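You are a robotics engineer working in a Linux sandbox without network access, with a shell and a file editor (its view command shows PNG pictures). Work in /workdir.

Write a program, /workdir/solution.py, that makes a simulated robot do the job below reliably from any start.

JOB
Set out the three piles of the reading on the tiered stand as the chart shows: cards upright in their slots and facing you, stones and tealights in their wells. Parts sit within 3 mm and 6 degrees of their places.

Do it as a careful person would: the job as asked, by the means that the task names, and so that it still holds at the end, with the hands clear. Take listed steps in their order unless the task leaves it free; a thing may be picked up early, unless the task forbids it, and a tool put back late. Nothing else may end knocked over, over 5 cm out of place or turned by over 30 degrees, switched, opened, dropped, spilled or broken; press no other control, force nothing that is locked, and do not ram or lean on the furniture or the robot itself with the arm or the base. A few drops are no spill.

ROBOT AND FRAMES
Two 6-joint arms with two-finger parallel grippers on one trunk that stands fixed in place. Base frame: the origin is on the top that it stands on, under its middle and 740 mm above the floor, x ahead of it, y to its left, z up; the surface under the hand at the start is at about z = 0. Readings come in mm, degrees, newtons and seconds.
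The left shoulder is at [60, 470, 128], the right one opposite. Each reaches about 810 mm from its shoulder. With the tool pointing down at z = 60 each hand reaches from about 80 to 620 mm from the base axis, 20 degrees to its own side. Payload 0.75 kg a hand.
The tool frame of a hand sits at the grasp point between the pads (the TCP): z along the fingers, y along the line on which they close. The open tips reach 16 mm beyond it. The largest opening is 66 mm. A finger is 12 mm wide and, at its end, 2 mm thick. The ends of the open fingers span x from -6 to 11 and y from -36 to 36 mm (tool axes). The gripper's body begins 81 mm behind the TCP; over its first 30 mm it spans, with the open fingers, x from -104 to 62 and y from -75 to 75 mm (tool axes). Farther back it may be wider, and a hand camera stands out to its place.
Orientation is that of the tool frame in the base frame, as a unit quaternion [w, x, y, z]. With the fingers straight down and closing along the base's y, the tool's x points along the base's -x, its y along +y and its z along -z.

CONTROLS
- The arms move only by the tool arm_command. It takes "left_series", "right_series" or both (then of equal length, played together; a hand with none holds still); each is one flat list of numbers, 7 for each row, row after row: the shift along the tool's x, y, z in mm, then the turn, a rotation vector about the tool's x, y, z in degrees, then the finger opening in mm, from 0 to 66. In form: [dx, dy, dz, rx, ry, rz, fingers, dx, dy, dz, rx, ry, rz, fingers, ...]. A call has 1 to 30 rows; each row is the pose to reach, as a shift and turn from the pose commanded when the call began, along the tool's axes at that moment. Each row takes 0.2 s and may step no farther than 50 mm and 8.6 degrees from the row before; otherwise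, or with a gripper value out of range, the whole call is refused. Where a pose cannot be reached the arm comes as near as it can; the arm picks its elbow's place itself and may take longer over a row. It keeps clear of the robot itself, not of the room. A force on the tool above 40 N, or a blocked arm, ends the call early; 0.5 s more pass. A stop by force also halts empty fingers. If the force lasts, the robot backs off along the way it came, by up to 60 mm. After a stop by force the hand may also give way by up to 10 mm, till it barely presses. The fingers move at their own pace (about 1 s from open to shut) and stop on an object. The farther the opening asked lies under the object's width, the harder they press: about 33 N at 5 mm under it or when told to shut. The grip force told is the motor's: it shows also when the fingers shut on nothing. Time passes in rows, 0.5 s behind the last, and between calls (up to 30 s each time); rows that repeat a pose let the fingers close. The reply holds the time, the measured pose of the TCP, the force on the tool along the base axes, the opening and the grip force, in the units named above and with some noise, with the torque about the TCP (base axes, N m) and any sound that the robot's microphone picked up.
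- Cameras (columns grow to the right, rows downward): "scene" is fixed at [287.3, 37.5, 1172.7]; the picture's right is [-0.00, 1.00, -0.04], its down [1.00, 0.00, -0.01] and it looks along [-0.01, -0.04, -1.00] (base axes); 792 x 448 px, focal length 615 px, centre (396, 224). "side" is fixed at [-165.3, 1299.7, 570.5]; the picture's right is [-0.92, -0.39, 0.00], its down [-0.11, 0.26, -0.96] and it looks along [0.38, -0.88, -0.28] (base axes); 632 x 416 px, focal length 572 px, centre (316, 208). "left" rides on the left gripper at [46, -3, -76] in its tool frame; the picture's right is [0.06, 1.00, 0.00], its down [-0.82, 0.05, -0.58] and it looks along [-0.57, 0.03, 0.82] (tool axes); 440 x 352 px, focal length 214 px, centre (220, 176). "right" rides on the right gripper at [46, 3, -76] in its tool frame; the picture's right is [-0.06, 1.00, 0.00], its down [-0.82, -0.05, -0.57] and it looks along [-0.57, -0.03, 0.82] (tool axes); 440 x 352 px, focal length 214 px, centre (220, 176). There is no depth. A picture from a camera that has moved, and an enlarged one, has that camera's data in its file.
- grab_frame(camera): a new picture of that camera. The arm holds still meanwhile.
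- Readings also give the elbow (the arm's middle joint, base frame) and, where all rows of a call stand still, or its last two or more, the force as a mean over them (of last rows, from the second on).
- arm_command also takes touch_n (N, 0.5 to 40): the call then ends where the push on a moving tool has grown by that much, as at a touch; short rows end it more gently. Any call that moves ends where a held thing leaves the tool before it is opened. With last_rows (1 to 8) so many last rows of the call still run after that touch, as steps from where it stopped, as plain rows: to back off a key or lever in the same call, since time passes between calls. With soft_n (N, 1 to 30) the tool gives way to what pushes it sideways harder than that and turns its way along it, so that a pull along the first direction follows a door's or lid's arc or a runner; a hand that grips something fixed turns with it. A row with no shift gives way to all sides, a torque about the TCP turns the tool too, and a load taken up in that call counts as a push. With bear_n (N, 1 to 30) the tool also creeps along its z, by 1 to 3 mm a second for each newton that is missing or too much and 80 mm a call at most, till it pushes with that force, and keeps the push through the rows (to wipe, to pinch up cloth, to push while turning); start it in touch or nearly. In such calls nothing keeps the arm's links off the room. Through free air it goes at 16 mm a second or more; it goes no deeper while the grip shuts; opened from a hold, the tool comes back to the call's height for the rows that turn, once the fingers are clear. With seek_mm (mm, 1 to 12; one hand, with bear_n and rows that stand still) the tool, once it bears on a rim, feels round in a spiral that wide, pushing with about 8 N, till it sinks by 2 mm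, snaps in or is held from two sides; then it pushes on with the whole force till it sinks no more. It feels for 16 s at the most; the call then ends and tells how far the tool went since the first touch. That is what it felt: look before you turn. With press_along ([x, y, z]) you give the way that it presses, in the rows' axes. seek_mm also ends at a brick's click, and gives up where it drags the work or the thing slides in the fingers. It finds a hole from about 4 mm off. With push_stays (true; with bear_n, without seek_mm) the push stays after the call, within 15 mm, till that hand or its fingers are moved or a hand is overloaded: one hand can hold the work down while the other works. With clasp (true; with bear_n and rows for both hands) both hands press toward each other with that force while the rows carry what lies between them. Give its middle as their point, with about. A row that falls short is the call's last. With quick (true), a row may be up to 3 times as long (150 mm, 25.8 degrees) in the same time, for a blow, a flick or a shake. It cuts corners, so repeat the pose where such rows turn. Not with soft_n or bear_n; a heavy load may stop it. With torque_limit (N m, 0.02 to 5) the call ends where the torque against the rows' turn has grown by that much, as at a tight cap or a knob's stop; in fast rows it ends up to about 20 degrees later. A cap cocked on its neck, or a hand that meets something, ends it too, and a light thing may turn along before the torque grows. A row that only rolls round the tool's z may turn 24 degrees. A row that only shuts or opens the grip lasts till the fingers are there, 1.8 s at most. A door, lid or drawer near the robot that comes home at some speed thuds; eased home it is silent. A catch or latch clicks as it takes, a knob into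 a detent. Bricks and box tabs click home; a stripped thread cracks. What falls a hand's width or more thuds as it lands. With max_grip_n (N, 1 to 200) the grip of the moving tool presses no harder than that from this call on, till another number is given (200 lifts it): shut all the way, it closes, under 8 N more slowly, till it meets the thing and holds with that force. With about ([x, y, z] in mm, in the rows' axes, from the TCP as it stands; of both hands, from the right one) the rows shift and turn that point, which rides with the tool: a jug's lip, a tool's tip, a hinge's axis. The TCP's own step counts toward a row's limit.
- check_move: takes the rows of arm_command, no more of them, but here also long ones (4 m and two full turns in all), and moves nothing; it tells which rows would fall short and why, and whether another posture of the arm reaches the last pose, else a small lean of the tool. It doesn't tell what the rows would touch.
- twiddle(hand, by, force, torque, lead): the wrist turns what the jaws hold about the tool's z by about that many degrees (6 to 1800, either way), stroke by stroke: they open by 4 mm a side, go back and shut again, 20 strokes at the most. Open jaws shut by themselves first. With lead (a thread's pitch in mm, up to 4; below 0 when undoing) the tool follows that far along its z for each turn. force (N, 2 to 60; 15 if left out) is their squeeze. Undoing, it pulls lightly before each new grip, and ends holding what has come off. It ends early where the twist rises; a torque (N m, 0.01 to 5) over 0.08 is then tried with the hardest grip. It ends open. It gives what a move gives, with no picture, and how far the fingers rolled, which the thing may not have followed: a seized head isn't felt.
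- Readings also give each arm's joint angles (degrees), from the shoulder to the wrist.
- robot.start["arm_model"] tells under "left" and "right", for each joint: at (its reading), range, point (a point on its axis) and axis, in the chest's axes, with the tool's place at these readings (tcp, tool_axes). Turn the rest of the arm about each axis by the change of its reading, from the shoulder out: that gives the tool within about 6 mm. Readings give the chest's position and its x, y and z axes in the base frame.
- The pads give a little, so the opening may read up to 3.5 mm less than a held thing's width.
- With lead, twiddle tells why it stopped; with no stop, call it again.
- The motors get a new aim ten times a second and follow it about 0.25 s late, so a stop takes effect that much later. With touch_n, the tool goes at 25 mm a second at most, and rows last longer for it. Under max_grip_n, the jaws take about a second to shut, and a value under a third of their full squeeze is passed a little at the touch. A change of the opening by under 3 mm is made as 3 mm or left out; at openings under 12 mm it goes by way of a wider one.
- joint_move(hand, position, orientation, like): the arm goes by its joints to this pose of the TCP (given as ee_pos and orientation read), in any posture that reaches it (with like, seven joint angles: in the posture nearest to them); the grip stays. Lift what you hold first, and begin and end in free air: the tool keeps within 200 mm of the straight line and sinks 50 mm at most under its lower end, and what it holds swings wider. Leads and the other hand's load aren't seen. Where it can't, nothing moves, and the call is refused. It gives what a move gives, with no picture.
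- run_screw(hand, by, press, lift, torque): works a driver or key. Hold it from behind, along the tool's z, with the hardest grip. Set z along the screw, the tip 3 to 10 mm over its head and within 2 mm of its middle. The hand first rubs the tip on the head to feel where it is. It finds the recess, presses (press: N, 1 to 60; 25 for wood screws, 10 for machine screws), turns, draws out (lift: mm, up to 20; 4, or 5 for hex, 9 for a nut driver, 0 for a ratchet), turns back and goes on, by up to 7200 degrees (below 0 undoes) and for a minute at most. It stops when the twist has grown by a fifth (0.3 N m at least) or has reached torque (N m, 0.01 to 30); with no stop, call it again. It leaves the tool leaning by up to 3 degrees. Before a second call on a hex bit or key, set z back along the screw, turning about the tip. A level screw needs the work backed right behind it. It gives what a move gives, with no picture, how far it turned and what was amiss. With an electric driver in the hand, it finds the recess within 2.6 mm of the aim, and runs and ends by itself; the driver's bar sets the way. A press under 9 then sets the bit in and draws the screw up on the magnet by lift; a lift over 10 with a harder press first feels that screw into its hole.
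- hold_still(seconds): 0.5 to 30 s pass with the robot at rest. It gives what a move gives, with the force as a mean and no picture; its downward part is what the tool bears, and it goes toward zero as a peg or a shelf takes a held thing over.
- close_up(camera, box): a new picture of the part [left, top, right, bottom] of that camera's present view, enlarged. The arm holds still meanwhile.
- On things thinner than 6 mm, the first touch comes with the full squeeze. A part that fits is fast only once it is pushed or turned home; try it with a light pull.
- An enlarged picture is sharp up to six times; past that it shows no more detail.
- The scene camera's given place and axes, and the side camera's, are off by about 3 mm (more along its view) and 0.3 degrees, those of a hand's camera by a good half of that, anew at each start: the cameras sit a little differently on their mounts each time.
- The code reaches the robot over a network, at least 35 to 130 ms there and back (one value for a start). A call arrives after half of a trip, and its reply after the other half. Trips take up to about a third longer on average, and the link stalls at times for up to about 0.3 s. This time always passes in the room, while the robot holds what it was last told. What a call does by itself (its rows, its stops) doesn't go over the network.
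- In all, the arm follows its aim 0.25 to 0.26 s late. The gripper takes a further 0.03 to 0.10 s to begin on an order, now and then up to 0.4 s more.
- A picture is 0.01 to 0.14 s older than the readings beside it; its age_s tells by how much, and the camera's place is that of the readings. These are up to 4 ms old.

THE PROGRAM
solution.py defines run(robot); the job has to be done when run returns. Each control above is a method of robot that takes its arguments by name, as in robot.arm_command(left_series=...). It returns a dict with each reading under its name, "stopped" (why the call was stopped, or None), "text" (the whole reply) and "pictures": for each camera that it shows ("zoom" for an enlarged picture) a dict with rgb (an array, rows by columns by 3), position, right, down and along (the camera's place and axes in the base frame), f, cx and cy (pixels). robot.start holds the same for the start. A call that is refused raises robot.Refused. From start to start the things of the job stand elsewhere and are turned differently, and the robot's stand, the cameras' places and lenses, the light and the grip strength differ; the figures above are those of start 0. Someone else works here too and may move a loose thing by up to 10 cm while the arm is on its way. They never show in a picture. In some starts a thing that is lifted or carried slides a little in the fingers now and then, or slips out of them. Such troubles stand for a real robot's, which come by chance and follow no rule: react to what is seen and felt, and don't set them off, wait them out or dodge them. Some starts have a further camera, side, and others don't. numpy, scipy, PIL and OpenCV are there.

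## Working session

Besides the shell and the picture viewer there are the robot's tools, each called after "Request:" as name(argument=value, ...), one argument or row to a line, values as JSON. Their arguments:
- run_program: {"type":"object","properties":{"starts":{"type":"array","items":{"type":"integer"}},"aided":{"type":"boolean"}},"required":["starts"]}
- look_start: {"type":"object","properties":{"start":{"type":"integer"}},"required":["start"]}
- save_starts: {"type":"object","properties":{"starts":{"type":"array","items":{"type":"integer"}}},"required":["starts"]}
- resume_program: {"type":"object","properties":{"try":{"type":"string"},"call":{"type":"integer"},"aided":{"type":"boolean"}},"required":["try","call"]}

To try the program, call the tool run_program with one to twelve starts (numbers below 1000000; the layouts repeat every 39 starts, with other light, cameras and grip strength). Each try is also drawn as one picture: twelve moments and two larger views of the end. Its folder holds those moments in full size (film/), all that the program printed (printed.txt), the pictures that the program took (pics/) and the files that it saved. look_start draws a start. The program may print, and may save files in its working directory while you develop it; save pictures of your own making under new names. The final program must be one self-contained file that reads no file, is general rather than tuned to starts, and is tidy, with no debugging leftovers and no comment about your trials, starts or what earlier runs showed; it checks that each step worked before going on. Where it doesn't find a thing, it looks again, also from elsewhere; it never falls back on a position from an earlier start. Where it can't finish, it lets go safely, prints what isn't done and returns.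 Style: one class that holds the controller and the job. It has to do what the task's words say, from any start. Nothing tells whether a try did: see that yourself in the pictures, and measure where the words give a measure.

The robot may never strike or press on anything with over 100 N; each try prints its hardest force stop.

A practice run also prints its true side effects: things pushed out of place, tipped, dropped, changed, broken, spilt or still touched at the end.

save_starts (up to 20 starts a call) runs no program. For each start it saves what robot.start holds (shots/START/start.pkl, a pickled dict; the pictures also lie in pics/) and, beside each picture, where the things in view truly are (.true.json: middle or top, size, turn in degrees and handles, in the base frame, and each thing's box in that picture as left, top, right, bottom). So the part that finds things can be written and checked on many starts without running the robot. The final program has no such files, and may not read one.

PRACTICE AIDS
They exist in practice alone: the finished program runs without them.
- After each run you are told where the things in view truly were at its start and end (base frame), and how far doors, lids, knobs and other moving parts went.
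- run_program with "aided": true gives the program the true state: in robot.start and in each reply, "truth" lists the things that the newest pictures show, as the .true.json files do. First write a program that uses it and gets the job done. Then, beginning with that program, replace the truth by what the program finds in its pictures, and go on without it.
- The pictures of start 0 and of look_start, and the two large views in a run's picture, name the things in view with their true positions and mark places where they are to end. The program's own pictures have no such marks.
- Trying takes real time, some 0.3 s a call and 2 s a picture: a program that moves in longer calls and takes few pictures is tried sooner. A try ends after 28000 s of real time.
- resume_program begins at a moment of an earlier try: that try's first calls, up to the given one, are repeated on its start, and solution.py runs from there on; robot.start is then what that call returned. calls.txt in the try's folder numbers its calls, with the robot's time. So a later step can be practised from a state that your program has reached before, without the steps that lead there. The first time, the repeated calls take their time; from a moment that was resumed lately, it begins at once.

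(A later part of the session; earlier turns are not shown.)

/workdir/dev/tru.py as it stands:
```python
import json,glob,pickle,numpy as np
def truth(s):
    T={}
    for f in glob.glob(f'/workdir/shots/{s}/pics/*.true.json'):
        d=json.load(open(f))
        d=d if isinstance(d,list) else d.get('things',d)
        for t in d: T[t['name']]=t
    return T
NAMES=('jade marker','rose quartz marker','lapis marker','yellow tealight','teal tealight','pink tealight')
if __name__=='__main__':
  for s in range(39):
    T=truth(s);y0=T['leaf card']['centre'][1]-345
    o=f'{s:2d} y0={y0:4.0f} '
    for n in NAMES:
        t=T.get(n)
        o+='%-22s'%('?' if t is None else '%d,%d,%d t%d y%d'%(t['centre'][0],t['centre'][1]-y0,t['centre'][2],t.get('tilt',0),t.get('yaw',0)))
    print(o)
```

```bash
cd /workdir; cat src/a_geom.py src/b_edges.py
```

```text
"""Set out a three-pile card reading on the tiered stand, as its chart shows.

Lengths are in mm and angles in degrees.  A pose is a 4 x 4 matrix in the base
frame.  Joint angles run from the shoulder to the tool and are the true ones,
that is, the readings plus the offsets found by looking at the stand.
"""

from types import SimpleNamespace as Record

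import cv2
import numpy as np
from scipy.optimize import least_squares, linear_sum_assignment
from scipy.sparse.csgraph import dijkstra
from scipy.spatial.transform import Rotation

# The stand, in its own frame: origin on the table under its middle.
MAT_TOP = 9.0
STAND_FRONT, STAND_HALF_WIDTH = -102.4, 182.0
TRAY_TOP = 27.0
STEP_START, STEP_DEPTH = -23.5, 42.0
STEP_TOPS = (33.0, 58.0, 83.0)
PILE_YS = (118.0, 0.0, -118.0)
SLOT_HALF_LENGTH, SLOT_DEPTH = 50.0, 18.0
WELL_X = -64.4
WELLS = {"stone": Record(y=31.0, radius=15.2, depth=10.0),
         "tealight": Record(y=-27.0, radius=20.2, depth=6.0)}

# The loose things, in their own frames: origin in the middle of the foot.
CARD_WIDTH, CARD_HEIGHT = 97.0, 142.0
RACK_FLOOR = 11.0
HALF_SIZES = {"card": (0.5, CARD_WIDTH / 2, CARD_HEIGHT / 2),
              "stone": (14.5, 14.5, 21.0), "tealight": (19.5, 19.5, 7.5)}

# The chart, in its own frame: origin in the middle of its lower edge.
CHART_WIDTH, CHART_HEIGHT, CHART_LEAN = 420.0, 297.0, 31.0

# The arms.
UPPER_ARM, ELBOW_SET, FOREARM, HAND = 305.94, 11.31, 300.0, 199.75
JOINT_LOW = np.array([-120.0, -70.0, 30.0, -150.0, 12.0, -168.0])
JOINT_HIGH = np.array([120.0, 64.0, 160.0, 150.0, 116.0, 168.0])
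WIDEST = 66.0
UP = np.array([0.0, 0.0, 1.0])


class Trouble(Exception):
    """A step did not work out."""


# --------------------------------------------------------------------------
# Frames

def turn(axis, angle):
    """Rotation matrices about the x (0), y (1) or z (2) axis."""
    angle = np.radians(angle)
    matrix = np.zeros(np.shape(angle) + (3, 3))
    i, j = (axis + 1) % 3, (axis + 2) % 3
    matrix[..., axis, axis] = 1
    matrix[..., i, i] = matrix[..., j, j] = np.cos(angle)
    matrix[..., j, i] = np.sin(angle)
    matrix[..., i, j] = -np.sin(angle)
    return matrix


def rotation(vector):
    return Rotation.from_rotvec(vector, degrees=True).as_matrix()


def rotation_vector(matrix):
    return Rotation.from_matrix(matrix).as_rotvec(degrees=True)


def frame(origin=(0, 0, 0), axes=np.eye(3)):
    origin, axes = np.asarray(origin, float), np.asarray(axes, float)
    pose = np.zeros(np.broadcast_shapes(origin.shape[:-1], axes.shape[:-2]) + (4, 4))
    pose[..., :3, :3], pose[..., :3, 3], pose[..., 3, 3] = axes, origin, 1
    return pose


def invert(pose):
    return np.linalg.inv(pose)


def place(pose, points):
    """Points of a pose's frame, in the frame that the pose is given in."""
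    return np.asarray(points, float) @ pose[:3, :3].T + pose[:3, 3]


def shifted(pose, shift):
    return frame(pose[..., :3, 3] + shift, pose[..., :3, :3])


def nudged(pose, change):
    """A pose shifted and turned along its own axes by six numbers."""
    return pose @ frame(change[:3], rotation(change[3:]))


def difference(pose, other):
    """The six numbers by which pose is nudged to give other."""
    step = invert(pose) @ other
    return np.r_[step[:3, 3], rotation_vector(step[:3, :3])]


def unit(vectors):
    vectors = np.asarray(vectors, float)
    return vectors / (np.linalg.norm(vectors, axis=-1, keepdims=True) + 1e-12)


def angle_between(a, b):
    return np.degrees(np.arccos(np.clip((unit(a) * unit(b)).sum(-1), -1, 1)))


def swing(a, b):
    """The least rotation that takes direction a to direction b."""
    return rotation(unit(np.cross(a, b)) * angle_between(a, b)[..., None])


def pointing_down(yaw, tilt=0.0):
    """Tool axes for fingers that point down, tilted about their closing line."""
    return turn(2, yaw) @ turn(1, 180.0 + np.asarray(tilt))


# --------------------------------------------------------------------------
# Arm kinematics

def linkage(shoulder, q):
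    """Elbow, wrist and tool pose for joint angles of shape (..., 6)."""
    base = turn(2, q[..., 0])
    elbow = shoulder + UPPER_ARM * (base @ turn(1, q[..., 1] + ELBOW_SET))[..., 2]
    forearm = base @ turn(1, q[..., 1] + q[..., 2] - 90)
    wrist = elbow + FOREARM * forearm[..., 0]
    axes = forearm @ turn(0, q[..., 3]) @ turn(1, q[..., 4] + 90) @ turn(2, q[..., 5])
    return elbow, wrist, frame(wrist + HAND * axes[..., 2], axes)


def forward(shoulder, q):
    return linkage(shoulder, q)[2]


def inverse(shoulder, tool):
    """Joint angles, elbow up and wrist bent down, for tool poses."""
    reach = tool[..., :3, 3] - HAND * tool[..., :3, 2] - shoulder
    out, up = np.hypot(reach[..., 0], reach[..., 1]), reach[..., 2]
    span = np.hypot(out, up)
    cosine = (UPPER_ARM ** 2 + span ** 2 - FOREARM ** 2) / (2 * UPPER_ARM * span)
    upper = np.arctan2(out, up) - np.arccos(np.clip(cosine, -1, 1))
    dip = np.degrees(np.arctan2(UPPER_ARM * np.cos(upper) - up, out - UPPER_ARM * np.sin(upper)))
    base = np.degrees(np.arctan2(reach[..., 1], reach[..., 0]))
    lift = np.degrees(upper) - ELBOW_SET
    hand = np.swapaxes(turn(2, base) @ turn(1, dip), -1, -2) @ tool[..., :3, :3] @ turn(1, -90.0)
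    wrist = np.degrees([np.arctan2(hand[..., 1, 0], -hand[..., 2, 0]),
                        np.arccos(np.clip(hand[..., 0, 0], -1, 1)),
                        np.arctan2(hand[..., 0, 1], hand[..., 0, 2])])
    return np.stack([base, lift, dip + 90 - lift, *wrist], axis=-1)


def in_range(q):
    return ((q >= JOINT_LOW) & (q <= JOINT_HIGH)).all(-1)


def shoulder_load(q):
    """Gravity's torque on the shoulder, as a share of that at full stretch."""
    upper = np.sin(np.radians(q[..., 1] + ELBOW_SET))
    lower = np.cos(np.radians(q[..., 1] + q[..., 2] - 90))
    hand = forward(np.zeros(3), q * [0, 1, 1, 1, 1, 1])[..., 0, 2]
    return 0.585 * upper + 0.355 * lower + 0.06 * hand


def droop(q):
    """How far each joint comes to rest from its command, friction aside."""
    sag = np.zeros(q.shape)
    sag[..., 1] = 1.6 * shoulder_load(q) + 0.08
    sag[..., 2] = 0.5
    sag[..., 4] = 0.1
    return sag


def friction(q):
    """How far each joint trails its command."""
    lag = np.zeros(q.shape) + [0.3, 0.0, 0.38, 0.11, 0.11, 0.18]
    lag[..., 1] = 0.15 + 0.75 * np.abs(shoulder_load(q))
    return lag


# --------------------------------------------------------------------------
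# Bodies: the robot is a set of balls (x, y, z, radius), the room a set of solids.

def gripper_balls(width, padding=0.0):
    """The fingers, and the body of the gripper grown by padding."""
    fingers, body = [], [(53, 0, -78, 15), (-5, 0, -112, 32), (-42, 0, -112, 22),
                         (0, 0, -150, 30), (0, 0, -195, 34)]
    for side in (-1, 1):
        for z in (14.5, 10, 4, -4, -14, -27, -42, -58):
            back = min(16 - z, 56)
            radius, half = max(1.5, 1 + 0.195 * back), 6 + 0.3 * back
            fingers += [(x + 1, side * (width / 2 + radius), z, radius)
                        for x in (radius - half, 0, half - radius)]
        body += [(x, side * y, -84, 16) for x in (-8, 8) for y in (12, 37, 62)]
        body += [(x, side * 12, z, 13) for x in (-95, -66) for z in (-101, -124)]
    return np.vstack([fingers, np.add(body, [0, 0, 0, padding])])


def thing_balls(kind):
    if kind == "card":
        across = np.linspace(-0.5, 0.5, 8) * (CARD_WIDTH - 2)
        return np.array([(0, y, z, 1) for y in across
                         for z in np.linspace(1, CARD_HEIGHT - 1, 11)
                         if z < 2 or abs(y) == across[-1]])
    if kind == "stone":
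        return np.array([(0, 0, 13, 14.5), (0, 0, 29, 13)], float)
    around = np.radians(np.arange(0, 360, 45))
    return np.array([(12 * np.cos(a), 12 * np.sin(a), 7.5, 7.5) for a in around])


def arm_balls(shoulder, q, hand_balls):
    """All balls of an arm for joint angles of shape (n, 6), as (n, balls, 4)."""
    elbow, wrist, tool = linkage(shoulder, q)
    along = np.linspace(0, 1, 7)[:-1, None]
    centres = [hand_balls[:, :3] @ np.swapaxes(tool[:, :3, :3], 1, 2) + tool[:, None, :3, 3],
               elbow[:, None] + along * (wrist - elbow)[:, None],
               elbow[:, None] + along[1:4] * (shoulder - elbow)[:, None]]
    radii = np.r_[hand_balls[:, 3], [36] * 9]
    centres = np.concatenate(centres, axis=1)
    return np.dstack([centres, np.broadcast_to(radii, centres.shape[:2])])


def solid(pose, low, high, round_=False):
    """A box, or the cylinder within it, by two corners in a pose's frame."""
    low, high = np.asarray(low, float), np.asarray(high, float)
    return Record(pose=pose @ frame((low + high) / 2), half=(high - low) / 2, round=round_)


def thing_solid(thing):
    x, y, z = HALF_SIZES[thing.kind]
    return solid(thing.pose, (-x, -y, 0), (x, y, 2 * z), thing.kind != "card")


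def stand_solids(stand):
    solids = [solid(stand, (STAND_FRONT, -STAND_HALF_WIDTH, -20),
                    (STEP_START, STAND_HALF_WIDTH, TRAY_TOP))]
    for i, top in enumerate(STEP_TOPS):
        solids.append(solid(stand, (STEP_START + i * STEP_DEPTH, -STAND_HALF_WIDTH, -20),
                            (STEP_START + (i + 1) * STEP_DEPTH, STAND_HALF_WIDTH, top)))
    return solids


def clearance(balls, solids):
    """The least gap to any solid, for each set in balls of shape (n, balls, 4)."""
    gap = np.full(len(balls), 1e3)
    centres, radii = balls[..., :3], balls[..., 3]
    low, high = centres.min((0, 1)), centres.max((0, 1))
    for body in solids:
        extent = np.abs(body.pose[:3, :3]) @ body.half + 80
        if (body.pose[:3, 3] + extent < low).any() or (body.pose[:3, 3] - extent > high).any():
            continue
        x, y, z = np.moveaxis(np.abs((centres - body.pose[:3, 3]) @ body.pose[:3, :3]), -1, 0)
        if body.round:
            out = [np.hypot(x, y) - body.half[0], z - body.half[2]]
        else:
            out = [x - body.half[0], y - body.half[1], z - body.half[2]]
        outside = np.sqrt(sum(np.maximum(part, 0) ** 2 for part in out))
        inside = np.minimum(np.maximum.reduce(out), 0)
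        gap = np.minimum(gap, (outside + inside - radii).min(1))
    return gap


def ball_clearance(balls, others):
    """The least gap to the big balls of another arm."""
    mine, others = balls[:, balls[0, :, 3] > 10], others[others[:, 3] > 4]
    squares = ((mine[..., :3] ** 2).sum(-1)[..., None] + (others[:, :3] ** 2).sum(-1)
               - 2 * mine[..., :3] @ others[:, :3].T)
    return (np.sqrt(np.maximum(squares, 0)) - mine[..., 3:] - others[:, 3]).min((1, 2))


def hidden(eye, points, solids, balls=()):
    """Which points a solid or a ball hides from the eye."""
    result = np.zeros(len(points), bool)
    for body in solids:
        local = invert(body.pose)
        start = place(local, points)
        ray = place(local, eye) - start + 1e-9
        half = np.where(body.half > 3, body.half - 2, body.half)
        a, b = (-half - start) / ray, (half - start) / ray
        enter, leave = np.minimum(a, b).max(1), np.maximum(a, b).min(1)
        result |= (enter < leave) & (leave > 0) & (enter < 1)
    if len(balls):
        centres, radii = balls[:, :3] - eye, 1.35 * balls[:, 3] + 1
        ahead = np.linalg.norm(centres, axis=1) > radii + 2
        centres, radii = centres[ahead], radii[ahead]
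        length = np.linalg.norm(points - eye, axis=1, keepdims=True)
        along = (points - eye) @ centres.T / length
        near = (centres ** 2).sum(1) - along ** 2 < radii ** 2
        result |= (near & (along > 0) & (along < length)).any(1)
    return result


# --------------------------------------------------------------------------
# Pictures and edge models

BRIGHTNESS, WARMTH = 0, 1


def make_view(picture, pose, balls):
    """A picture with its camera's pose and the robot's balls at that moment."""
    smooth = cv2.GaussianBlur(picture["rgb"].astype(np.float32), (0, 0), 0.7)
    logs = np.log(smooth + 8)
    tones = np.dstack([np.log(smooth.mean(2) + 8), 1.2 * (logs[..., 0] - logs[..., 2])])
    return Record(rgb=smooth, tones=tones, pose=pose, balls=balls, f=picture["f"],
                  centre=np.array([picture["cx"], picture["cy"]]) - 0.5,
                  size=np.array(smooth.shape[1::-1]))


def given_pose(picture):
    left, _, right = np.linalg.svd(np.transpose([picture[k] for k in ("right", "down", "along")]))
    return frame(picture["position"], left @ right)


def project(view, points):
    local = (points - view.pose[:3, 3]) @ view.pose[:3, :3]
    return view.centre + view.f * local[..., :2] / np.maximum(local[..., 2:], 1e-3)


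def rays(view, pixels):
    flat = (np.asarray(pixels, float) - view.centre) / view.f
    return unit(np.concatenate([flat, np.ones_like(flat[..., :1])], axis=-1) @ view.pose[:3, :3].T)


def sample(image, pixels):
    """The image at pixels of shape (rows, columns, 2)."""
    pixels = np.clip(pixels, -9, 9999).astype(np.float32)
    return cv2.remap(image, pixels[..., 0], pixels[..., 1], cv2.INTER_CUBIC,
                     borderMode=cv2.BORDER_REPLICATE)


def in_picture(view, points, border=3):
    pixels = project(view, points)
    return ((pixels > border) & (pixels < view.size - 1 - border)).all(-1)


def seen(view, points, solids=()):
    return in_picture(view, points) & ~hidden(view.pose[:3, 3], points, solids, view.balls)


def edge(a, b, dark, tone, step=8.0, trim=4.0):
    """Rows of point, direction, direction of the lower tone, and kind of tone."""
    a, b = np.array(a, float), np.array(b, float)
    length = np.linalg.norm(b - a)
    places = np.linspace(trim, length - trim, max(3, round(length / step)))
    return np.array([[*(a + unit(b - a) * s), *unit(b - a), *dark, tone] for s in places])


def moved_edges(pose, edges):
    axes = pose[:3, :3]
    return np.c_[place(pose, edges[:, :3]), edges[:, 3:6] @ axes.T, edges[:, 6:9] @ axes.T,
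                 edges[:, 9]]


def stand_edges():
    """Slots and wells are dark; the outline is warm wood against the grey mat."""
    edges, half = [], SLOT_HALF_LENGTH
    back = STEP_START + 3 * STEP_DEPTH
    for i, top in enumerate(STEP_TOPS):
        start = STEP_START + i * STEP_DEPTH
        x = start + STEP_DEPTH / 2
        for y in PILE_YS:
            edges += [edge((x + dx, y - half, top + dz), (x + dx, y + half, top + dz),
                           (-np.sign(dx), 0, 0), BRIGHTNESS) for dx, dz in ((1.1, -2), (-2.9, 0))]
            edges += [edge((x - 1, y + end, top - 2), (x + 1, y + end, top - 2),
                           (0, -np.sign(end), 0), BRIGHTNESS, trim=0.8) for end in (-49.8, 49.8)]
        edges += [edge((start, y, top - 1), (start + STEP_DEPTH, y, top - 1), (0, np.sign(y), 0),
                       WARMTH, 4) for y in (-STAND_HALF_WIDTH, STAND_HALF_WIDTH)]
    edges += [edge((STAND_FRONT, y, TRAY_TOP - 1), (STEP_START, y, TRAY_TOP - 1),
                   (0, np.sign(y), 0), WARMTH, 4) for y in (-STAND_HALF_WIDTH, STAND_HALF_WIDTH)]
    edges += [edge((x, -STAND_HALF_WIDTH, z - 1), (x, STAND_HALF_WIDTH, z - 1), (np.sign(x), 0, 0),
                   WARMTH) for x, z in ((STAND_FRONT, TRAY_TOP), (back, STEP_TOPS[-1]))]
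    for y in PILE_YS:
        for well in WELLS.values():
            for axes in turn(2, np.arange(0, 360, 15)):
                point = (WELL_X, y + well.y, TRAY_TOP - 0.9) + well.radius * axes[:, 0]
                edges.append([[*point, *axes[:, 1], *-axes[:, 0], BRIGHTNESS]])
    return np.vstack(edges)


def lay_edges(view, edges, solids):
    """Pixels of the edges, their normals toward the lower tone, and which are seen."""
    points, eye = edges[:, :3], view.pose[:3, 3]
    pixels = project(view, points)
    along = unit(project(view, points + 0.5 * edges[:, 3:6]) - pixels)
    normals = along[:, ::-1] * [-1, 1]
    normals *= np.sign(((project(view, points + 0.5 * edges[:, 6:9]) - pixels) * normals)
                       .sum(1, keepdims=True))
    outline = (edges[:, 9] != WARMTH) | (((eye - points) * edges[:, 6:9]).sum(1) < -2)
    return pixels, normals, outline & seen(view, points, solids)


def match_edges(view, edges, solids, radius):
    """For each visible edge point, the nearest fitting step in the picture."""
    pixels, normals, shown = lay_edges(view, edges, solids)
    index = np.flatnonzero(shown)
    pixels, normals = pixels[index], normals[index]
    if not len(index):
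        return Record(index=index, pixels=pixels, normals=normals, weights=np.zeros(0))
    steps = np.arange(-radius - 1, radius + 1.01, 0.5)
    rows = np.arange(len(index))
    tones = sample(view.tones, pixels[:, None] + steps[:, None] * normals[:, None])
    tones = tones[rows, :, edges[index, 9].astype(int)]
    falls, steps = tones[:, :-2] - tones[:, 2:], steps[1:-1]
    best = (falls * np.exp(-0.5 * (steps / radius) ** 2))[:, 1:-1].argmax(1) + 1
    before, peak, after = (falls[rows, best + k] for k in (-1, 0, 1))
    curve = np.minimum(before - 2 * peak + after, -1e-6)
    offsets = steps[best] + 0.25 * np.clip((before - after) / curve, -2, 2)
    weights = np.clip((peak - 0.025) / 0.06, 0, 1) * (peak >= np.maximum(before, after) - 0.003)
    return Record(index=index, pixels=pixels + offsets[:, None] * normals, normals=normals,
                  weights=weights)


def fit_edges(views, edges, pose, spread, radii, solids=(), tolerance=0.7):
    """Refine the pose of an edge model, which may stray by about spread (six numbers)."""
    first, prior = pose, np.diag(1 / np.square(np.asarray(spread, float)))
    for radius in radii:
        matches = [match_edges(view, moved_edges(pose, edges), solids, radius) for view in views]
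        weights = np.concatenate([match.weights for match in matches])

        def misses(at):
            return np.concatenate([
                ((project(view, place(at, edges[match.index, :3])) - match.pixels)
                 * match.normals).sum(1) for view, match in zip(views, matches)])

        for _ in range(4):
            miss = misses(pose)
            slopes = np.transpose([(misses(nudged(pose, d)) - miss) / 0.01 for d in 0.01 * np.eye(6)])
            trust = 4 * weights / (1 + (miss / max(0.6 * tolerance, radius / 4)) ** 2) ** 2
            information = slopes.T @ (slopes * trust[:, None])
            pull = slopes.T @ (trust * miss) + prior @ difference(first, pose)
            pose = nudged(pose, -np.linalg.solve(information + prior, pull))
    good = (weights > 0.3) & (np.abs(miss) < tolerance)
    return Record(pose=pose, information=information, count=good.sum(),
                  share=good.sum() / max(len(good), 1))


def best_shift(view, edges, solids, reach):
    """The shift in pixels, up to reach, that lays the edges best on the picture."""
    if not hasattr(view, "slopes"):
        tones = cv2.GaussianBlur(view.tones, (0, 0), 0.8)
        slopes = np.stack([cv2.Sobel(tones, -1, 1, 0), cv2.Sobel(tones, -1, 0, 1)], axis=-1) / 8
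        slopes /= np.linalg.norm(slopes, axis=-1, keepdims=True) + 0.04
        view.slopes = np.pad(slopes.transpose(2, 3, 0, 1), [(0, 0)] * 2 + [(60, 60)] * 2)
    pixels, normals, shown = lay_edges(view, edges, solids)
    score = np.zeros((2 * reach + 1,) * 2, np.float32)
    for (u, v), normal, tone in zip(pixels[shown].round().astype(int) + 60, normals[shown],
                                    edges[shown, 9].astype(int)):
        patch = view.slopes[tone, :, v - reach:v + reach + 1, u - reach:u + reach + 1]
        score -= normal[0] * patch[0] + normal[1] * patch[1]
    v, u = np.unravel_index(score.argmax(), score.shape)
    return score.max(), np.array([u, v]) - reach


def resect(view, edges, solids, doubt):
    """The camera's true pose from known edges; its aim may be off by doubt degrees."""
    first, best = view.pose, (-np.inf, view.pose)
    if doubt > 1:
        aims = (-3, 0, 3) if doubt > 3 else (0,)
        for change in np.stack(np.meshgrid(aims, aims, np.arange(-doubt, doubt + 0.1, 1.5)), -1) \
                .reshape(-1, 3):
            view.pose = first @ frame(axes=rotation(change))
            score, (u, v) = best_shift(view, edges[::2], solids, 12)
            if score > best[0]:
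                best = score, view.pose @ frame(axes=rotation(np.degrees([v, -u, 0]) / view.f))
    view.pose = guess = best[1]
    fit = fit_edges([view], moved_edges(invert(guess), edges), guess,
                    [3 + 4 * doubt] * 3 + [1 + doubt] * 3,
                    (6, 4, 3, 2, 2) if doubt > 1 else (3, 2, 2), solids)
    view.pose = first
    fit.pose = guess @ invert(fit.pose) @ guess
    return fit


def plan_grid(xs, ys, z):
    x, y = np.meshgrid(xs, ys, indexing="ij")
    return np.dstack([x, y, np.full(x.shape, z)])


def find_stand(view):
    """The pose of the stand, a warm oblong on a grey mat, in a picture from above."""
    grid = plan_grid(np.arange(40, 640, 3.0), np.arange(-520, 520, 3.0), 45.0)
    warmth = sample(view.tones[..., WARMTH], project(view, grid))
    warmth = np.where(in_picture(view, grid), warmth, np.median(warmth)).astype(np.float32)
    local = plan_grid(np.arange(-171, 172, 3.0), np.arange(-240, 241, 3.0), 0.0)
    best = (-np.inf, None)
    for yaw in range(-20, 21, 2):
        x, y, _ = np.moveaxis(np.abs(local @ turn(2, yaw)), -1, 0)
        out = np.maximum(x + STAND_FRONT, y - STAND_HALF_WIDTH)
        inner, ring = (out < 0) & (out > -30), (out > 0) & (out < 24)
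        contrast = cv2.filter2D(warmth, -1, inner / inner.sum() - ring / ring.sum())
        where = np.unravel_index(contrast.argmax(), contrast.shape)
        if contrast.max() > best[0]:
            best = contrast.max(), frame(grid[where] * [1, 1, 0], turn(2, yaw))
    rough, edges, best = best[1], stand_edges(), (-np.inf, None)
    size = (view.pose[2, 3] - 45) / view.f
    for yaw in np.arange(-4, 4.1, 1.0):
        pose = rough @ frame(axes=turn(2, yaw))
        score, shift = best_shift(view, moved_edges(pose, edges), stand_solids(pose),
                                  int(24 / size))
        if score > best[0]:
            best = score, shifted(pose, size * (view.pose[:3, :2] @ shift) * [1, 1, 0])
    fit = fit_edges([view], edges, best[1], (10, 10, 6, 0.4, 0.4, 2), (4, 3, 2, 2),
                    stand_solids(best[1]))
    heading = np.degrees(np.arctan2(fit.pose[1, 0], fit.pose[0, 0]))
    return frame(fit.pose[:3, 3] * [1, 1, 0], turn(2, heading)), fit
```

```bash
cd /workdir; cat src/d_motion.py
```

```text
# --------------------------------------------------------------------------
# The controller and the job

# What is unknown about an arm, and by how much: joint offsets, shoulder place,
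# camera mount (shift, turn) and how the joints give under their load.
UNKNOWNS = np.r_[1.5, 1.5, 1.5, 3, 3, 3, 8, 8, 4, 1.5, 1.5, 1.5, 0.2, 0.2, 0.2, 0.3]
# The camera's line of sight, in tool axes, that the fingers never cover.
SIGHT = unit([-0.16, 0.0, 1.0])
# Rough mm of hand travel for a degree of each joint.
TRAVEL = np.array([8.0, 8.0, 6.0, 4.0, 4.0, 3.0])
# Handling: the middle of the pads in the tool's frame, where they take a round
# thing, how hard, how far the fingers open, and how high a thing is lifted.
PAD = np.array([1.0, 0.0, 8.0])
GRIP_HEIGHT = {"stone": 21.0, "tealight": 15.0}
SQUEEZE = {"card": 200, "stone": 200, "tealight": 200}
OPEN_BY, LET_GO_BY = 15.0, 11.0
PICK_RISE, PUT_RISE = 45.0, 28.0


class Reading:
    """Drives both arms and lays out the reading."""

    def __init__(self, robot):
        self.robot = robot
        self.arms = [self.new_arm(name, side) for name, side in (("left", 1), ("right", -1))]
        self.stand = self.chart = self.scene_pose = None
        self.things = []
        self.racks = []
        self.random = np.random.default_rng(0)
        self.take(robot.start)
        for arm in self.arms:
            arm.mount = invert(arm.read) @ given_pose(robot.start["pictures"][arm.name])
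            arm.asked = arm.width

    def new_arm(self, name, side):
        start = self.robot.start
        shoulder = np.add(start["chest position"], start["arm_model"][name]["point"][1])
        return Record(name=name, side=side, base=shoulder, shoulder=shoulder, held=None,
                      error=np.zeros(len(UNKNOWNS)), sightings=[], command=None,
                      goal=None, lean=np.zeros(6))

    def other(self, arm):
        return self.arms[arm is self.arms[0]]

    # ---- readings

    def take(self, reply):
        """Keep the readings of a reply."""
        for arm in self.arms:
            if arm.name + "_ee_pos" in reply:
                w, x, y, z = reply[arm.name + "_orientation"]
                arm.read = frame(reply[arm.name + "_ee_pos"],
                                 Rotation.from_quat([x, y, z, w]).as_matrix())
                arm.joints = reply[arm.name + "_joint angles"]
                arm.width = reply[arm.name + "_width"]
            self.correct(arm)
        return reply

    def correct(self, arm):
        """Work out an arm's true angles and tool pose from its readings."""
        arm.read_q = inverse(arm.base, arm.read)
        arm.shoulder = arm.base + arm.error[6:9]
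        arm.q = arm.read_q + self.offsets(arm.error, arm.read_q)
        arm.tool = forward(arm.shoulder, arm.q)

    @staticmethod
    def offsets(error, q):
        return error[:6] + error[15] * (shoulder_load(q)[..., None] - 0.7) * np.eye(6)[1]

    def camera_pose(self, arm, error, read_q):
        tool = forward(arm.base + error[6:9], read_q + self.offsets(error, read_q))
        return tool @ nudged(arm.mount, error[9:15])

    # ---- the room

    def hand_balls(self, arm, width=None):
        balls = gripper_balls(arm.width if width is None else width, 6.0)
        if arm.held is None:
            return balls
        load = thing_balls(arm.held.kind)
        return np.vstack([balls, np.c_[place(invert(arm.grip), load[:, :3]), load[:, 3]]])

    def balls_now(self, arm):
        return arm_balls(arm.shoulder, arm.q[None], self.hand_balls(arm))[0]

    def furniture(self):
        """The solids that block a view."""
        solids = stand_solids(self.stand) if self.stand is not None else []
        if self.chart is not None:
            half = CHART_WIDTH / 2 + 2
            solids.append(solid(self.chart, (0, -half, -12), (12, half, CHART_HEIGHT + 2)))
        return solids + [solid(rack, (-10, -57, -10), (10, 57, 18)) for rack in self.racks]

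    def loose(self, skip=()):
        carried = [arm.held for arm in self.arms]
        return [thing_solid(thing) for thing in self.things
                if thing.pose is not None and not any(thing is s for s in (*skip, *carried))]

    def obstacles(self, skip=()):
        world = frame()
        solids = [solid(world, (-400, -900, -99), (900, 900, 0)),
                  solid(world, (-52, -52, 0), (52, 52, 1200), True),
                  solid(world, (760, -900, 0), (900, 900, 1200)),
                  solid(world, (-400, -900, 0), (900, -680, 1200)),
                  solid(world, (-400, 790, 0), (900, 900, 1200))]
        solids += [solid(frame(arm.shoulder * [1, 1, 0]), (-r, -r, 0), (r, r, top), True)
                   for arm in self.arms for r, top in ((112, 22), (62, 170))]
        if self.stand is not None:
            solids.append(solid(self.stand, (-121, -410, -9), (164, 410, MAT_TOP)))
        return solids + self.furniture() + self.loose(skip) + self.unexplored()

    def unexplored(self):
        """Room that counts as filled while the chart and the cards are not yet found."""
        solids = []
        if self.chart is None:
            solids.append(solid(frame((490, 0, 0), turn(1, 25.0)), (0, -420, 0), (99, 420, 320)))
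        if not self.racks:
            solids.append(solid(frame(), (150, -560, 0), (520, 560, 160)))
        return solids

    def gaps(self, arm, q, hand_balls, solids):
        """An arm's clearance from the solids and the other arm, at each row of angles."""
        balls = arm_balls(arm.shoulder, np.atleast_2d(q), hand_balls)
        return np.minimum(clearance(balls[:, :-3], solids),
                          ball_clearance(balls, self.balls_now(self.other(arm))) - 8)

    # ---- moving

    def anchor(self, arm, rise=0.0):
        """Make the commanded pose known by naming one outright."""
        for lift in (rise, 0.0):
            pose = shifted(arm.read, lift * UP)
            x, y, z, w = Rotation.from_matrix(pose[:3, :3]).as_quat().tolist()
            try:
                self.take(self.robot.joint_move(hand=arm.name, position=pose[:3, 3].tolist(),
                                                orientation=[w, x, y, z], like=arm.joints))
            except self.robot.Refused:
                continue
            arm.command, arm.goal, arm.lean = pose, arm.q, np.zeros(6)
            return
        self.assume_command(arm)

    def assume_command(self, arm):
        arm.command = forward(arm.base, arm.read_q - droop(arm.q))
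        arm.goal, arm.lean = arm.q, np.zeros(6)

    def play(self, arm, path, width=None, **options):
        """Run through rows of true angles, leading each joint by its droop and friction."""
        arm.asked = arm.asked if width is None else float(width)
        poses = [arm.command]
        for q in path:
            arm.lean = np.clip(0.5 * arm.lean + (q - arm.goal) / 0.08, -1, 1)
            arm.goal = q
            pose = forward(arm.base, q - self.offsets(arm.error, q - arm.error[:6]) - droop(q)
                           + friction(q) * arm.lean)
            step = difference(poses[-1], pose)
            parts = int(max(np.linalg.norm(step[:3]) / 49, np.linalg.norm(step[3:]) / 8.4)) + 1
            poses += [nudged(poses[-1], step * i / parts) for i in range(1, parts)] + [pose]
        for first in range(1, len(poses), 30):
            batch = poses[first:first + 30]
            rows = [[*difference(arm.command, pose), arm.asked] for pose in batch]
            reply = self.take(self.robot.arm_command(
                **{arm.name + "_series": np.round(rows, 4).ravel().tolist()}, **options))
            arm.command = batch[-1]
            if reply["stopped"]:
                self.assume_command(arm)
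                arm.adrift = True
                raise Trouble(f"the {arm.name} arm was stopped: {reply['stopped']}")

    @staticmethod
    def eased(length, pace):
        """Shares of a way for each row, starting and ending slowly."""
        rows = int(np.ceil(np.pi / 2 * length / pace)) + 1
        return (1 - np.cos(np.pi * np.arange(1, rows + 1) / rows)) / 2

    def route(self, arm, target, width, margin=14.0):
        """Way points in joint space that keep clear of everything."""
        hand, solids = self.hand_balls(arm, max(width, arm.width)), self.obstacles()
        ends = np.array([arm.q, target])
        nodes = [ends]
        tools = forward(arm.shoulder, ends)
        nodes += [inverse(arm.shoulder, shifted(tools, rise * UP)) for rise in (35, 80, 140)]
        blend = self.random.uniform(-0.1, 1.1, (90, 1))
        nodes.append(ends[0] + blend * (ends[1] - ends[0]) + [0, -12, 0, 0, 0, 0]
                     + self.random.normal(size=(90, 6)) * [12, 14, 18, 10, 10, 10])
        nodes = np.vstack(nodes)
        usable = in_range(nodes) & (self.gaps(arm, nodes, hand, solids) > margin)
        usable[:2] = True
        nodes = nodes[usable]
        end_gaps = self.gaps(arm, ends, hand, solids)
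        lengths = np.linalg.norm((nodes[:, None] - nodes) * TRAVEL, axis=-1)
        costs, checked = lengths + 120, np.zeros(lengths.shape, bool)
        for _ in range(250):
            _, before = dijkstra(costs, indices=1, return_predecessors=True)
            if before[0] < 0:
                break
            way = [0]
            while way[-1] != 1:
                way.append(before[way[-1]])
            for i, j in zip(way, way[1:]):
                if checked[i, j]:
                    continue
                q = np.linspace(nodes[i], nodes[j], int(lengths[i, j] / 14) + 2)
                away = np.linalg.norm((q[:, None] - ends) * TRAVEL, axis=-1)
                wanted = np.minimum(margin, (end_gaps - 2 + 0.1 * away).min(1))
                if (self.gaps(arm, q, hand, solids) < wanted).any():
                    costs[i, j] = costs[j, i] = 0
                    break
                checked[i, j] = checked[j, i] = True
            else:
                return nodes[way]
        if margin > 8:
            return self.route(arm, target, width, margin - 3)
        raise Trouble(f"the {arm.name} arm finds no free way")

    def travel(self, arm, target, width=None):
        """Go through free air to these joint angles."""
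        width = arm.asked if width is None else width
        if getattr(arm, "adrift", False):
            arm.adrift = False
            self.anchor(arm)
        way, path = self.route(arm, target, width), []
        for a, b in zip(way, way[1:]):
            poses = forward(arm.shoulder, np.linspace(a, b, 6))
            steps = np.array([difference(*pair) for pair in zip(poses, poses[1:])])
            length = max(np.linalg.norm(steps[:, :3], axis=1).sum(),
                         5.5 * np.linalg.norm(steps[:, 3:], axis=1).sum())
            path += list(a + self.eased(length, 44)[:, None] * (b - a))
        self.play(arm, path, width)

    def line(self, arm, start, end, pace):
        """Rows of joint angles for a straight way between two tool poses."""
        step = difference(start, end)
        length = max(np.linalg.norm(step[:3]), 3 * np.linalg.norm(step[3:]))
        return inverse(arm.shoulder, np.array([nudged(start, share * step)
                                               for share in self.eased(length, pace)]))

    def glide(self, arm, pose, pace=14.0, width=None):
        """Go straight to a tool pose."""
        self.play(arm, self.line(arm, forward(arm.shoulder, arm.goal), pose, pace), width)

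    def shift(self, arm, step, pace=5.0):
        """Go straight on by a step from where the tool is, keeping its trim."""
        path = self.line(arm, arm.tool, shifted(arm.tool, step), pace)
        self.play(arm, path + arm.goal - arm.q)

    def trim(self, arm, pose, point=(0, 0, 0), within=0.8):
        """Bring a point of the tool's frame plumb over where it is in that tool pose.

        The big joints stick and jump, so this is left to the wrist.
        """
        target = place(pose, point)

        def misses(q):
            tool = forward(arm.shoulder, q)
            return np.r_[(place(tool, point) - target)[:2] / within,
                         rotation_vector(tool[:3, :3] @ pose[:3, :3].T)[2] / 1.2]

        arm.goal = np.r_[arm.q[:3], arm.goal[3:]]
        for attempt in range(6):
            miss = misses(arm.q)
            if np.linalg.norm(miss) < 1 + 0.1 * attempt:
                break
            slopes = np.transpose([misses(arm.q + d) - miss for d in 0.01 * np.eye(6)[3:]]) / 0.01
            step = np.linalg.solve(slopes.T @ slopes + 0.05 * np.eye(3), -slopes.T @ miss)
            self.play(arm, [arm.goal + np.r_[0, 0, 0, np.clip(0.7 * step, -2, 2)]])

    def set_fingers(self, arm, width, **options):
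        self.play(arm, [arm.goal] * 2, width, **options)

    def park(self, arm):
        self.travel(arm, np.array([-8.0 * arm.side, -28, 105, 0, 100, -8.0 * arm.side]))

    # ---- looking

    def view(self, picture, arm):
        pose = self.camera_pose(arm, arm.error, arm.read_q) if arm else self.scene_pose
        balls = [arm_balls(a.shoulder, a.q[None], gripper_balls(a.width))[0] for a in self.arms]
        view = make_view(picture, given_pose(picture) if pose is None else pose, np.vstack(balls))
        view.camera = arm.name if arm else "scene"
        return view

    def look(self, arm=None):
        """A picture from an arm's camera, or else from the scene camera."""
        camera = arm.name if arm else "scene"
        return self.view(self.robot.grab_frame(camera=camera)["pictures"][camera], arm)

    def zoom(self, arm, points):
        """An enlarged picture of the part of a camera's view that holds these points."""
        camera = arm.name if arm else "scene"
        whole = self.view(self.robot.start["pictures"][camera], arm)
        pixels = project(whole, np.asarray(points, float))
        scale = np.clip((np.ptp(pixels, axis=0) / whole.size).max(), 1 / 6, 1)
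        size = np.ceil(scale * whole.size / 2) * 2
        corner = np.clip((pixels.min(0) + pixels.max(0) - size) // 2, 0, whole.size - size)
        box = np.r_[corner, corner + size].astype(int).tolist()
        return self.view(self.robot.close_up(camera=camera, box=box)["pictures"]["zoom"], arm)

    def vantage(self, arm, points, wishes, distances, yaws=range(-180, 180, 30), rate=None):
        """Joint angles from which the camera has these points in plain view.

        wishes are directions to look in, the best first; rate may add a cost for
        each camera pose.
        """
        points = np.atleast_2d(points)
        rank, distance, yaw = [a.ravel() for a in np.meshgrid(range(len(wishes)), distances, yaws)]
        sight = unit(wishes)[rank]
        axes = pointing_down(yaw)
        axes = swing(axes @ SIGHT, sight) @ axes
        eyes = points.mean(0) - distance[:, None] * sight
        tools = frame(eyes - axes @ arm.mount[:3, 3], axes)
        q = inverse(arm.shoulder, tools)
        cost = (0.5 * rank + np.abs(distance - distances[0]) / 80
                + np.linalg.norm((q - arm.q) * TRAVEL, axis=1) / 700
                + np.maximum(0, 45 - q[:, 2]) / 30)
        if rate is not None:
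            cost += rate(tools @ arm.mount)
        hand, solids = self.hand_balls(arm, max(arm.width, arm.asked)), self.obstacles()
        usable = np.flatnonzero(in_range(q))
        if len(usable):
            usable = usable[self.gaps(arm, q[usable], hand, solids) > 16]
        blockers = self.furniture() + self.loose()
        others, best = self.balls_now(self.other(arm)), (np.inf, None)
        for i in usable[np.argsort(cost[usable])]:
            if cost[i] > best[0]:
                break
            total = cost[i] + 12 * hidden(eyes[i], points, blockers, others).mean()
            if total < best[0]:
                best = total, q[i]
        return best[1]

    # ---- calibration

    def sight_stand(self, arm, view=None):
        """Find the stand in the arm's picture and refine what is known of the arm."""
        view = view or self.look(arm)
        doubt = (7.5, 3, 3)[len(arm.sightings)] if len(arm.sightings) < 3 else 1
        fit = resect(view, moved_edges(self.stand, stand_edges()),
                     self.furniture() + self.loose(), doubt)
        if fit.count < 50 or fit.share < 0.5:
            return None
        slack = np.diag(np.square([0.25] * 3 + [0.07] * 3))
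        spread = np.linalg.inv(fit.information / 2 + 1e-6 * np.eye(6)) + slack
        arm.sightings.append(Record(read_q=arm.read_q, pose=fit.pose,
                                    weight=np.linalg.cholesky(np.linalg.inv(spread)).T))

        def misses(error):
            parts = [s.weight @ difference(s.pose, self.camera_pose(arm, error, s.read_q))
                     for s in arm.sightings]
            return np.concatenate([part / (1 + part @ part / 40) ** 0.25 for part in parts]
                                  + [error / UNKNOWNS])

        before = arm.q
        arm.error = least_squares(misses, arm.error, x_scale=UNKNOWNS, max_nfev=25).x
        self.correct(arm)
        arm.goal = arm.goal + arm.q - before
        view.pose = fit.pose
        return view

    def calibrate(self, arm):
        """Look at the stand from many postures; return the views."""
        side, views = arm.side, []
        across = np.array([0.0, -side, 0.0])
        ahead = np.array([1.0, 0.0, 0.0])
        postures = [((-10, 60), 0.2 * across, 330, 0), ((0, 110), 0.1 * across, 270, -80),
                    ((0, 110), 0.3 * across, 270, 80), ((0, -60), 0.9 * across, 280, 90),
                    ((0, -20), 0.6 * across, 260, -90), ((0, 60), 0.7 * ahead, 270, 0),
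                    ((-30, 130), -0.3 * ahead, 260, -30)]
        for (x, y), slant, distance, yaw in postures:
            wishes = [slant + more * across - UP for more in (0, 0.2, 0.45, 0.8)]
            q = self.vantage(arm, place(self.stand, (x, side * y, 60)), wishes,
                             distance + np.array([0, 30, 60]), [side * yaw])
            if q is not None:
                self.travel(arm, q)
                views.append(self.sight_stand(arm))
        views = [view for view in views if view is not None]
        if len(views) < 4:
            raise Trouble(f"the {arm.name} camera cannot make out the stand")
        return views
```

```bash
cd /workdir; cat src/f_handle.py dev/dbg.py dev/stub.py dev/e5.py dev/off.py
```

```text
    # ---- choosing grips

    @staticmethod
    def grips(kind):
        """Tool poses in a thing's frame, and a cost for each."""
        if kind == "card":
            tilt, yaw, across = [a.ravel() for a in np.meshgrid(
                np.arange(-50, 51, 10), (-90, 90), (-28, -14, 0, 14, 28))]
            pad = np.c_[0 * across, across, 0 * across + CARD_HEIGHT - 14]
            cost = np.abs(across) / 40 + (tilt / 40) ** 2
        else:
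            tilt = np.arange(-60, 61, 7.5)
            yaw, pad = 0 * tilt, GRIP_HEIGHT[kind] * UP
            cost = (tilt / 30) ** 2
        axes = pointing_down(yaw, tilt)
        return frame(pad - axes @ PAD, axes), cost

    def reach_costs(self, arm, thing, pose, grips, width, rise):
        """Cost and tool pose of each grip on a thing at a pose, for each spin about its axis."""
        spins = frame(axes=turn(2, np.arange(0, 360, 360 if thing.kind == "card" else 15)))
        tools = pose @ spins[:, None] @ grips
        rises = np.array([0, 0.35, 1])[:, None, None, None] * rise * UP
        q = inverse(arm.shoulder, shifted(tools[None], rises))
        usable = in_range(q).all(0) & (np.ptp(q, axis=0).max(-1) < 30)
        gap = np.full(usable.shape, -1.0)
        if usable.any():
            balls = arm_balls(arm.shoulder, q[:, usable].reshape(-1, 6), gripper_balls(width, 6.0))
            gap[usable] = clearance(balls[:, :-3], self.obstacles([thing])).reshape(3, -1).min(0)
        q = q[2]
        cost = (np.maximum(0, 7 - gap) ** 2 / 6 + np.maximum(0, 55 - q[..., 2]) ** 2 / 300
                + np.maximum(0, 40 - q[..., 4]) / 12 + (q[..., 3] / 90) ** 2
                + (q[..., 5] / 170) ** 6 + 8 * np.abs(tools[..., 2, 1]))
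        return np.where(gap > 0.8, cost, np.inf), tools

    def plan_carry(self, arm, thing, start, target):
        """The best grip for taking a thing from a pose to a target: cost and tool poses."""
        grips, cost = self.grips(thing.kind)
        width = 2 * HALF_SIZES[thing.kind][0]
        mouth = shifted(target.pose, min(target.depth, 6) * UP)
        picks, tools = self.reach_costs(arm, thing, start, grips, width + OPEN_BY, PICK_RISE)
        puts, _ = self.reach_costs(arm, thing, mouth, grips, width + LET_GO_BY,
                                   target.depth + PUT_RISE - 6)
        cost = cost + picks.min(0) + puts.min(0)
        best = cost.argmin()
        return Record(cost=cost[best], arm=arm, thing=thing, target=target,
                      tool=tools[picks[:, best].argmin(), best])

    # ---- taking and setting down

    def holding(self, arm):
        width = 2 * HALF_SIZES[arm.held.kind][0]
        return max(0.15, width - 6) < arm.width < width + 3

    def pick(self, plan):
        arm, thing, tool = plan.arm, plan.thing, plan.tool
        width = 2 * HALF_SIZES[thing.kind][0]
        self.travel(arm, inverse(arm.shoulder, shifted(tool, PICK_RISE * UP)), width + OPEN_BY)
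        self.note("above", arm, thing)
        self.glide(arm, tool)
        self.trim(arm, tool, PAD, 1.0)
        self.note("at", arm, thing)
        before = arm.tool
        self.set_fingers(arm, 0.0, max_grip_n=SQUEEZE[thing.kind])
        inside = invert(before) @ thing.pose
        centre = place(inside, HALF_SIZES[thing.kind][2] * UP)
        if thing.kind == "card":
            inside = frame(inside[:3, 3], swing(inside[:3, 0], np.sign(inside[1, 0]) * np.eye(3)[1])
                           @ inside[:3, :3])
        else:
            inside = frame(inside[:3, 3], swing(inside[:3, 2], inside[:3, 2] * [1, 0, 1])
                           @ inside[:3, :3])
        inside = shifted(inside, centre * [1, 0, 1] - place(inside, HALF_SIZES[thing.kind][2] * UP))
        arm.held, arm.grip = thing, invert(inside)
        self.note("shut", arm, thing)
        self.glide(arm, shifted(tool, PICK_RISE * UP), 10)
        self.note("lifted", arm, thing)

    def put(self, arm, target):
        thing = arm.held
        width = 2 * HALF_SIZES[thing.kind][0]
        mouth = shifted(target.pose, min(target.depth, 6) * UP)
        costs, tools = self.reach_costs(arm, thing, mouth, arm.grip[None], width + LET_GO_BY,
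                                        target.depth + PUT_RISE - 6)
        seated = shifted(tools[costs.argmin(), 0], -min(target.depth, 6) * UP)
        self.travel(arm, inverse(arm.shoulder, shifted(seated, (target.depth + PUT_RISE) * UP)))
        self.note("over", arm, thing)
        self.glide(arm, shifted(seated, (target.depth + 6) * UP), 10)
        foot = invert(arm.grip)[:3, 3]
        self.trim(arm, seated, foot)
        self.note("hover", arm, thing)
        for step in (8, 6, 6, 6, 6)[:5 if thing.kind == "card" else 3]:
            self.shift(arm, -step * UP)
            self.note("down", arm, thing)
        self.set_fingers(arm, width + LET_GO_BY)
        self.note("open", arm, thing)
        arm.held, thing.pose = None, target.pose
        self.glide(arm, shifted(seated, PICK_RISE * UP))
        self.note("off", arm, thing)

    def slot(self, step, pile):
        x = STEP_START + (step + 0.5) * STEP_DEPTH
        return Record(pose=self.stand @ frame((x, PILE_YS[pile], STEP_TOPS[step] - SLOT_DEPTH)),
                      depth=SLOT_DEPTH)

    def well(self, kind, pile):
        well = WELLS[kind]
        return Record(pose=self.stand @ frame((WELL_X, PILE_YS[pile] + well.y,
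                                               TRAY_TOP - well.depth)), depth=well.depth)


import pickle, time
np.set_printoptions(suppress=True, precision=2, linewidth=200)
class Debug(Reading):
    def __init__(s, robot):
        s.log=[]; s.truth={}; s.calls=0; s.tag=''; s.t0=time.time(); s.notes=open('notes.txt','w')
        super().__init__(robot)
    def say(s,*a):
        print(f'[{s.calls} t={s.t:.0f}]',*a,file=s.notes,flush=True)
    def take(s, reply):
        for t in reply.get('truth') or []: s.truth[t['name']]=t
        s.t=reply.get('t',0); s.last=reply; s.calls+=1
        return super().take(reply)
    def view(s, picture, arm):
        v=super().view(picture, arm)
        if not any(picture is p for p in s.robot.start['pictures'].values()):
            s.calls+=1
            s.log.append(dict(pic=picture,pose=v.pose.copy(),balls=v.balls,camera=v.camera,tag=s.tag,t=s.t,call=s.calls,
               arms=[dict(read_q=a.read_q,error=a.error.copy(),mount=a.mount,base=a.base,tool=a.tool,width=a.width,grip=getattr(a,'grip',None),held=a.held and a.held.name) for a in s.arms],
               things=[dict(name=getattr(t,'name',None),kind=t.kind,pose=t.pose) for t in s.things],racks=list(s.racks),chart=s.chart))
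            v.n=len(s.log)-1
        return v
    def save(s):
        pickle.dump(dict(log=s.log,stand=s.stand,start=s.robot.start,sightings=[[vars(x) for x in a.sightings] for a in s.arms],error=[a.error for a in s.arms]),open('log.pkl','wb'))
        print('calls',s.calls,'pics',len(s.log),'t',s.t,'real',round(time.time()-s.t0))
    def get_truth(s,cam='scene'):
        r=s.robot.grab_frame(camera=cam); s.calls+=1
        for t in r.get('truth') or []: s.truth[t['name']]=t
        return s.truth
CARDS={'moon':(312,-345,2,0),'heart':(432,-345,1,0),'river':(332,345,0,0),'flame':(282,345,2,1),'sun':(252,-345,1,1),'key':(372,-345,0,1),'leaf':(382,345,2,2),'star':(432,345,1,2),'feather':(232,345,0,2)}
ITEMS={'jade marker':('stone',0),'rose quartz marker':('stone',1),'lapis marker':('stone',2),'yellow tealight':('tealight',0),'teal tealight':('tealight',1),'pink tealight':('tealight',2)}
def stub_world(j,T,y0):
    W=j.stand@frame((-291,-y0,0)); j.W=W
    for n,(x,y,st,pl) in CARDS.items():
        p=W@frame((x,y+y0,11)); j.racks.append(p); j.things.append(Record(name=n+' card',kind='card',pose=p,goal=j.slot(st,pl)))
    for n,(k,pl) in ITEMS.items():
        if n not in T: continue
        t=T[n]; R=turn(2,t['yaw'])@turn(1,t.get('tilt',0))
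        j.things.append(Record(name=n,kind=k,pose=W@frame(t['centre']-R[:,2]*HALF_SIZES[k][2],R),goal=j.well(k,pl)))
    j.chart=W@frame((497,y0+10,5),turn(1,CHART_LEAN))
class E(Debug):
    def note(s,tag,arm,thing):
        s.tag=tag+' '+thing.name
        o=[tag,'w',arm.width,'F',s.last[arm.name+'_grip_force'],np.array(s.last[arm.name+'_contact_force'])]
        if arm.held: o+=['foot-goal',(arm.tool@invert(arm.grip))[:3,3]-thing.goal.pose[:3,3],'lag',(forward(arm.shoulder,arm.goal)[:3,3]-arm.tool[:3,3]).round(1)]
        if tag in('above','at','lifted','hover','off'):
            s.look(arm); s.zoom(arm,place(arm.tool,[(-25,-30,16),(40,30,16)]))
        if tag=='hover':
            c=place(thing.goal.pose,(0,0,thing.goal.depth+HALF_SIZES[thing.kind][2]));ob=s.other(arm);d=ob.side*np.array([0,-1.,0])
            q=s.vantage(ob,c,[[1,0,-.5]+.6*d,[1,0,-.8]+d,[.6,0,-.8]+d],np.array([260,300,340,220]))
            if q is not None:
                s.travel(ob,q,66);s.look(ob);h=np.array(HALF_SIZES[thing.kind])+15
                s.zoom(ob,[c+h*[a,b,e] for a in(-1,1) for b in(-1,1) for e in(-1,1)])
        if tag=='off': s.park(s.other(arm))
        if tag in('shut','lifted','hover','off','open'):
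            t=s.get_truth(arm.name).get(thing.name);o+=['truth',t['centre'],t['yaw'],t.get('tilt')]
        if 'ound' in s.last['text']: o+=[s.last['text']]
        s.say(*o)
def run(robot):
    j=E(robot)
    try:
        for a in j.arms: j.anchor(a,30)
        for a in j.arms: j.park(a)
        v=j.look(); j.stand,fit=find_stand(v); T=dict(j.get_truth()); y0=T['leaf card']['centre'][1]-345
        for a in j.arms: j.calibrate(a); j.park(a)
        stub_world(j,T,y0); N={t.name:t for t in j.things}
        for n in('rose quartz marker','yellow tealight','teal tealight','jade marker','moon card','flame card','sun card','river card'):
            t=N[n]; p=min((j.plan_carry(a,t,t.pose,t.goal) for a in j.arms),key=lambda p:p.cost)
            j.say('==',n,p.arm.name,p.cost,p.tool[:3,2],p.tool[:3,0],p.tool[:3,3]-t.pose[:3,3])
            if not np.isfinite(p.cost): continue
            j.pick(p); j.put(p.arm,t.goal); j.park(p.arm)
    except Trouble as e: print(e)
    finally: j.save()
import sys,pickle,time,glob; sys.path.insert(0,'/workdir/dev')
exec(''.join(open(f).read() for f in sorted(glob.glob('/workdir/src/[a-z]_*.py'))));exec(open('/workdir/dev/stub.py').read())
from tru import truth
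np.set_printoptions(suppress=True,precision=2,linewidth=200)
def offline(s):
    j=Reading(Record(start=pickle.load(open(f'/workdir/shots/{s}/start.pkl','rb'))));T=truth(s);y0=T['leaf card']['centre'][1]-345
    j.stand=frame((291,y0,0));stub_world(j,T,y0);return j
```

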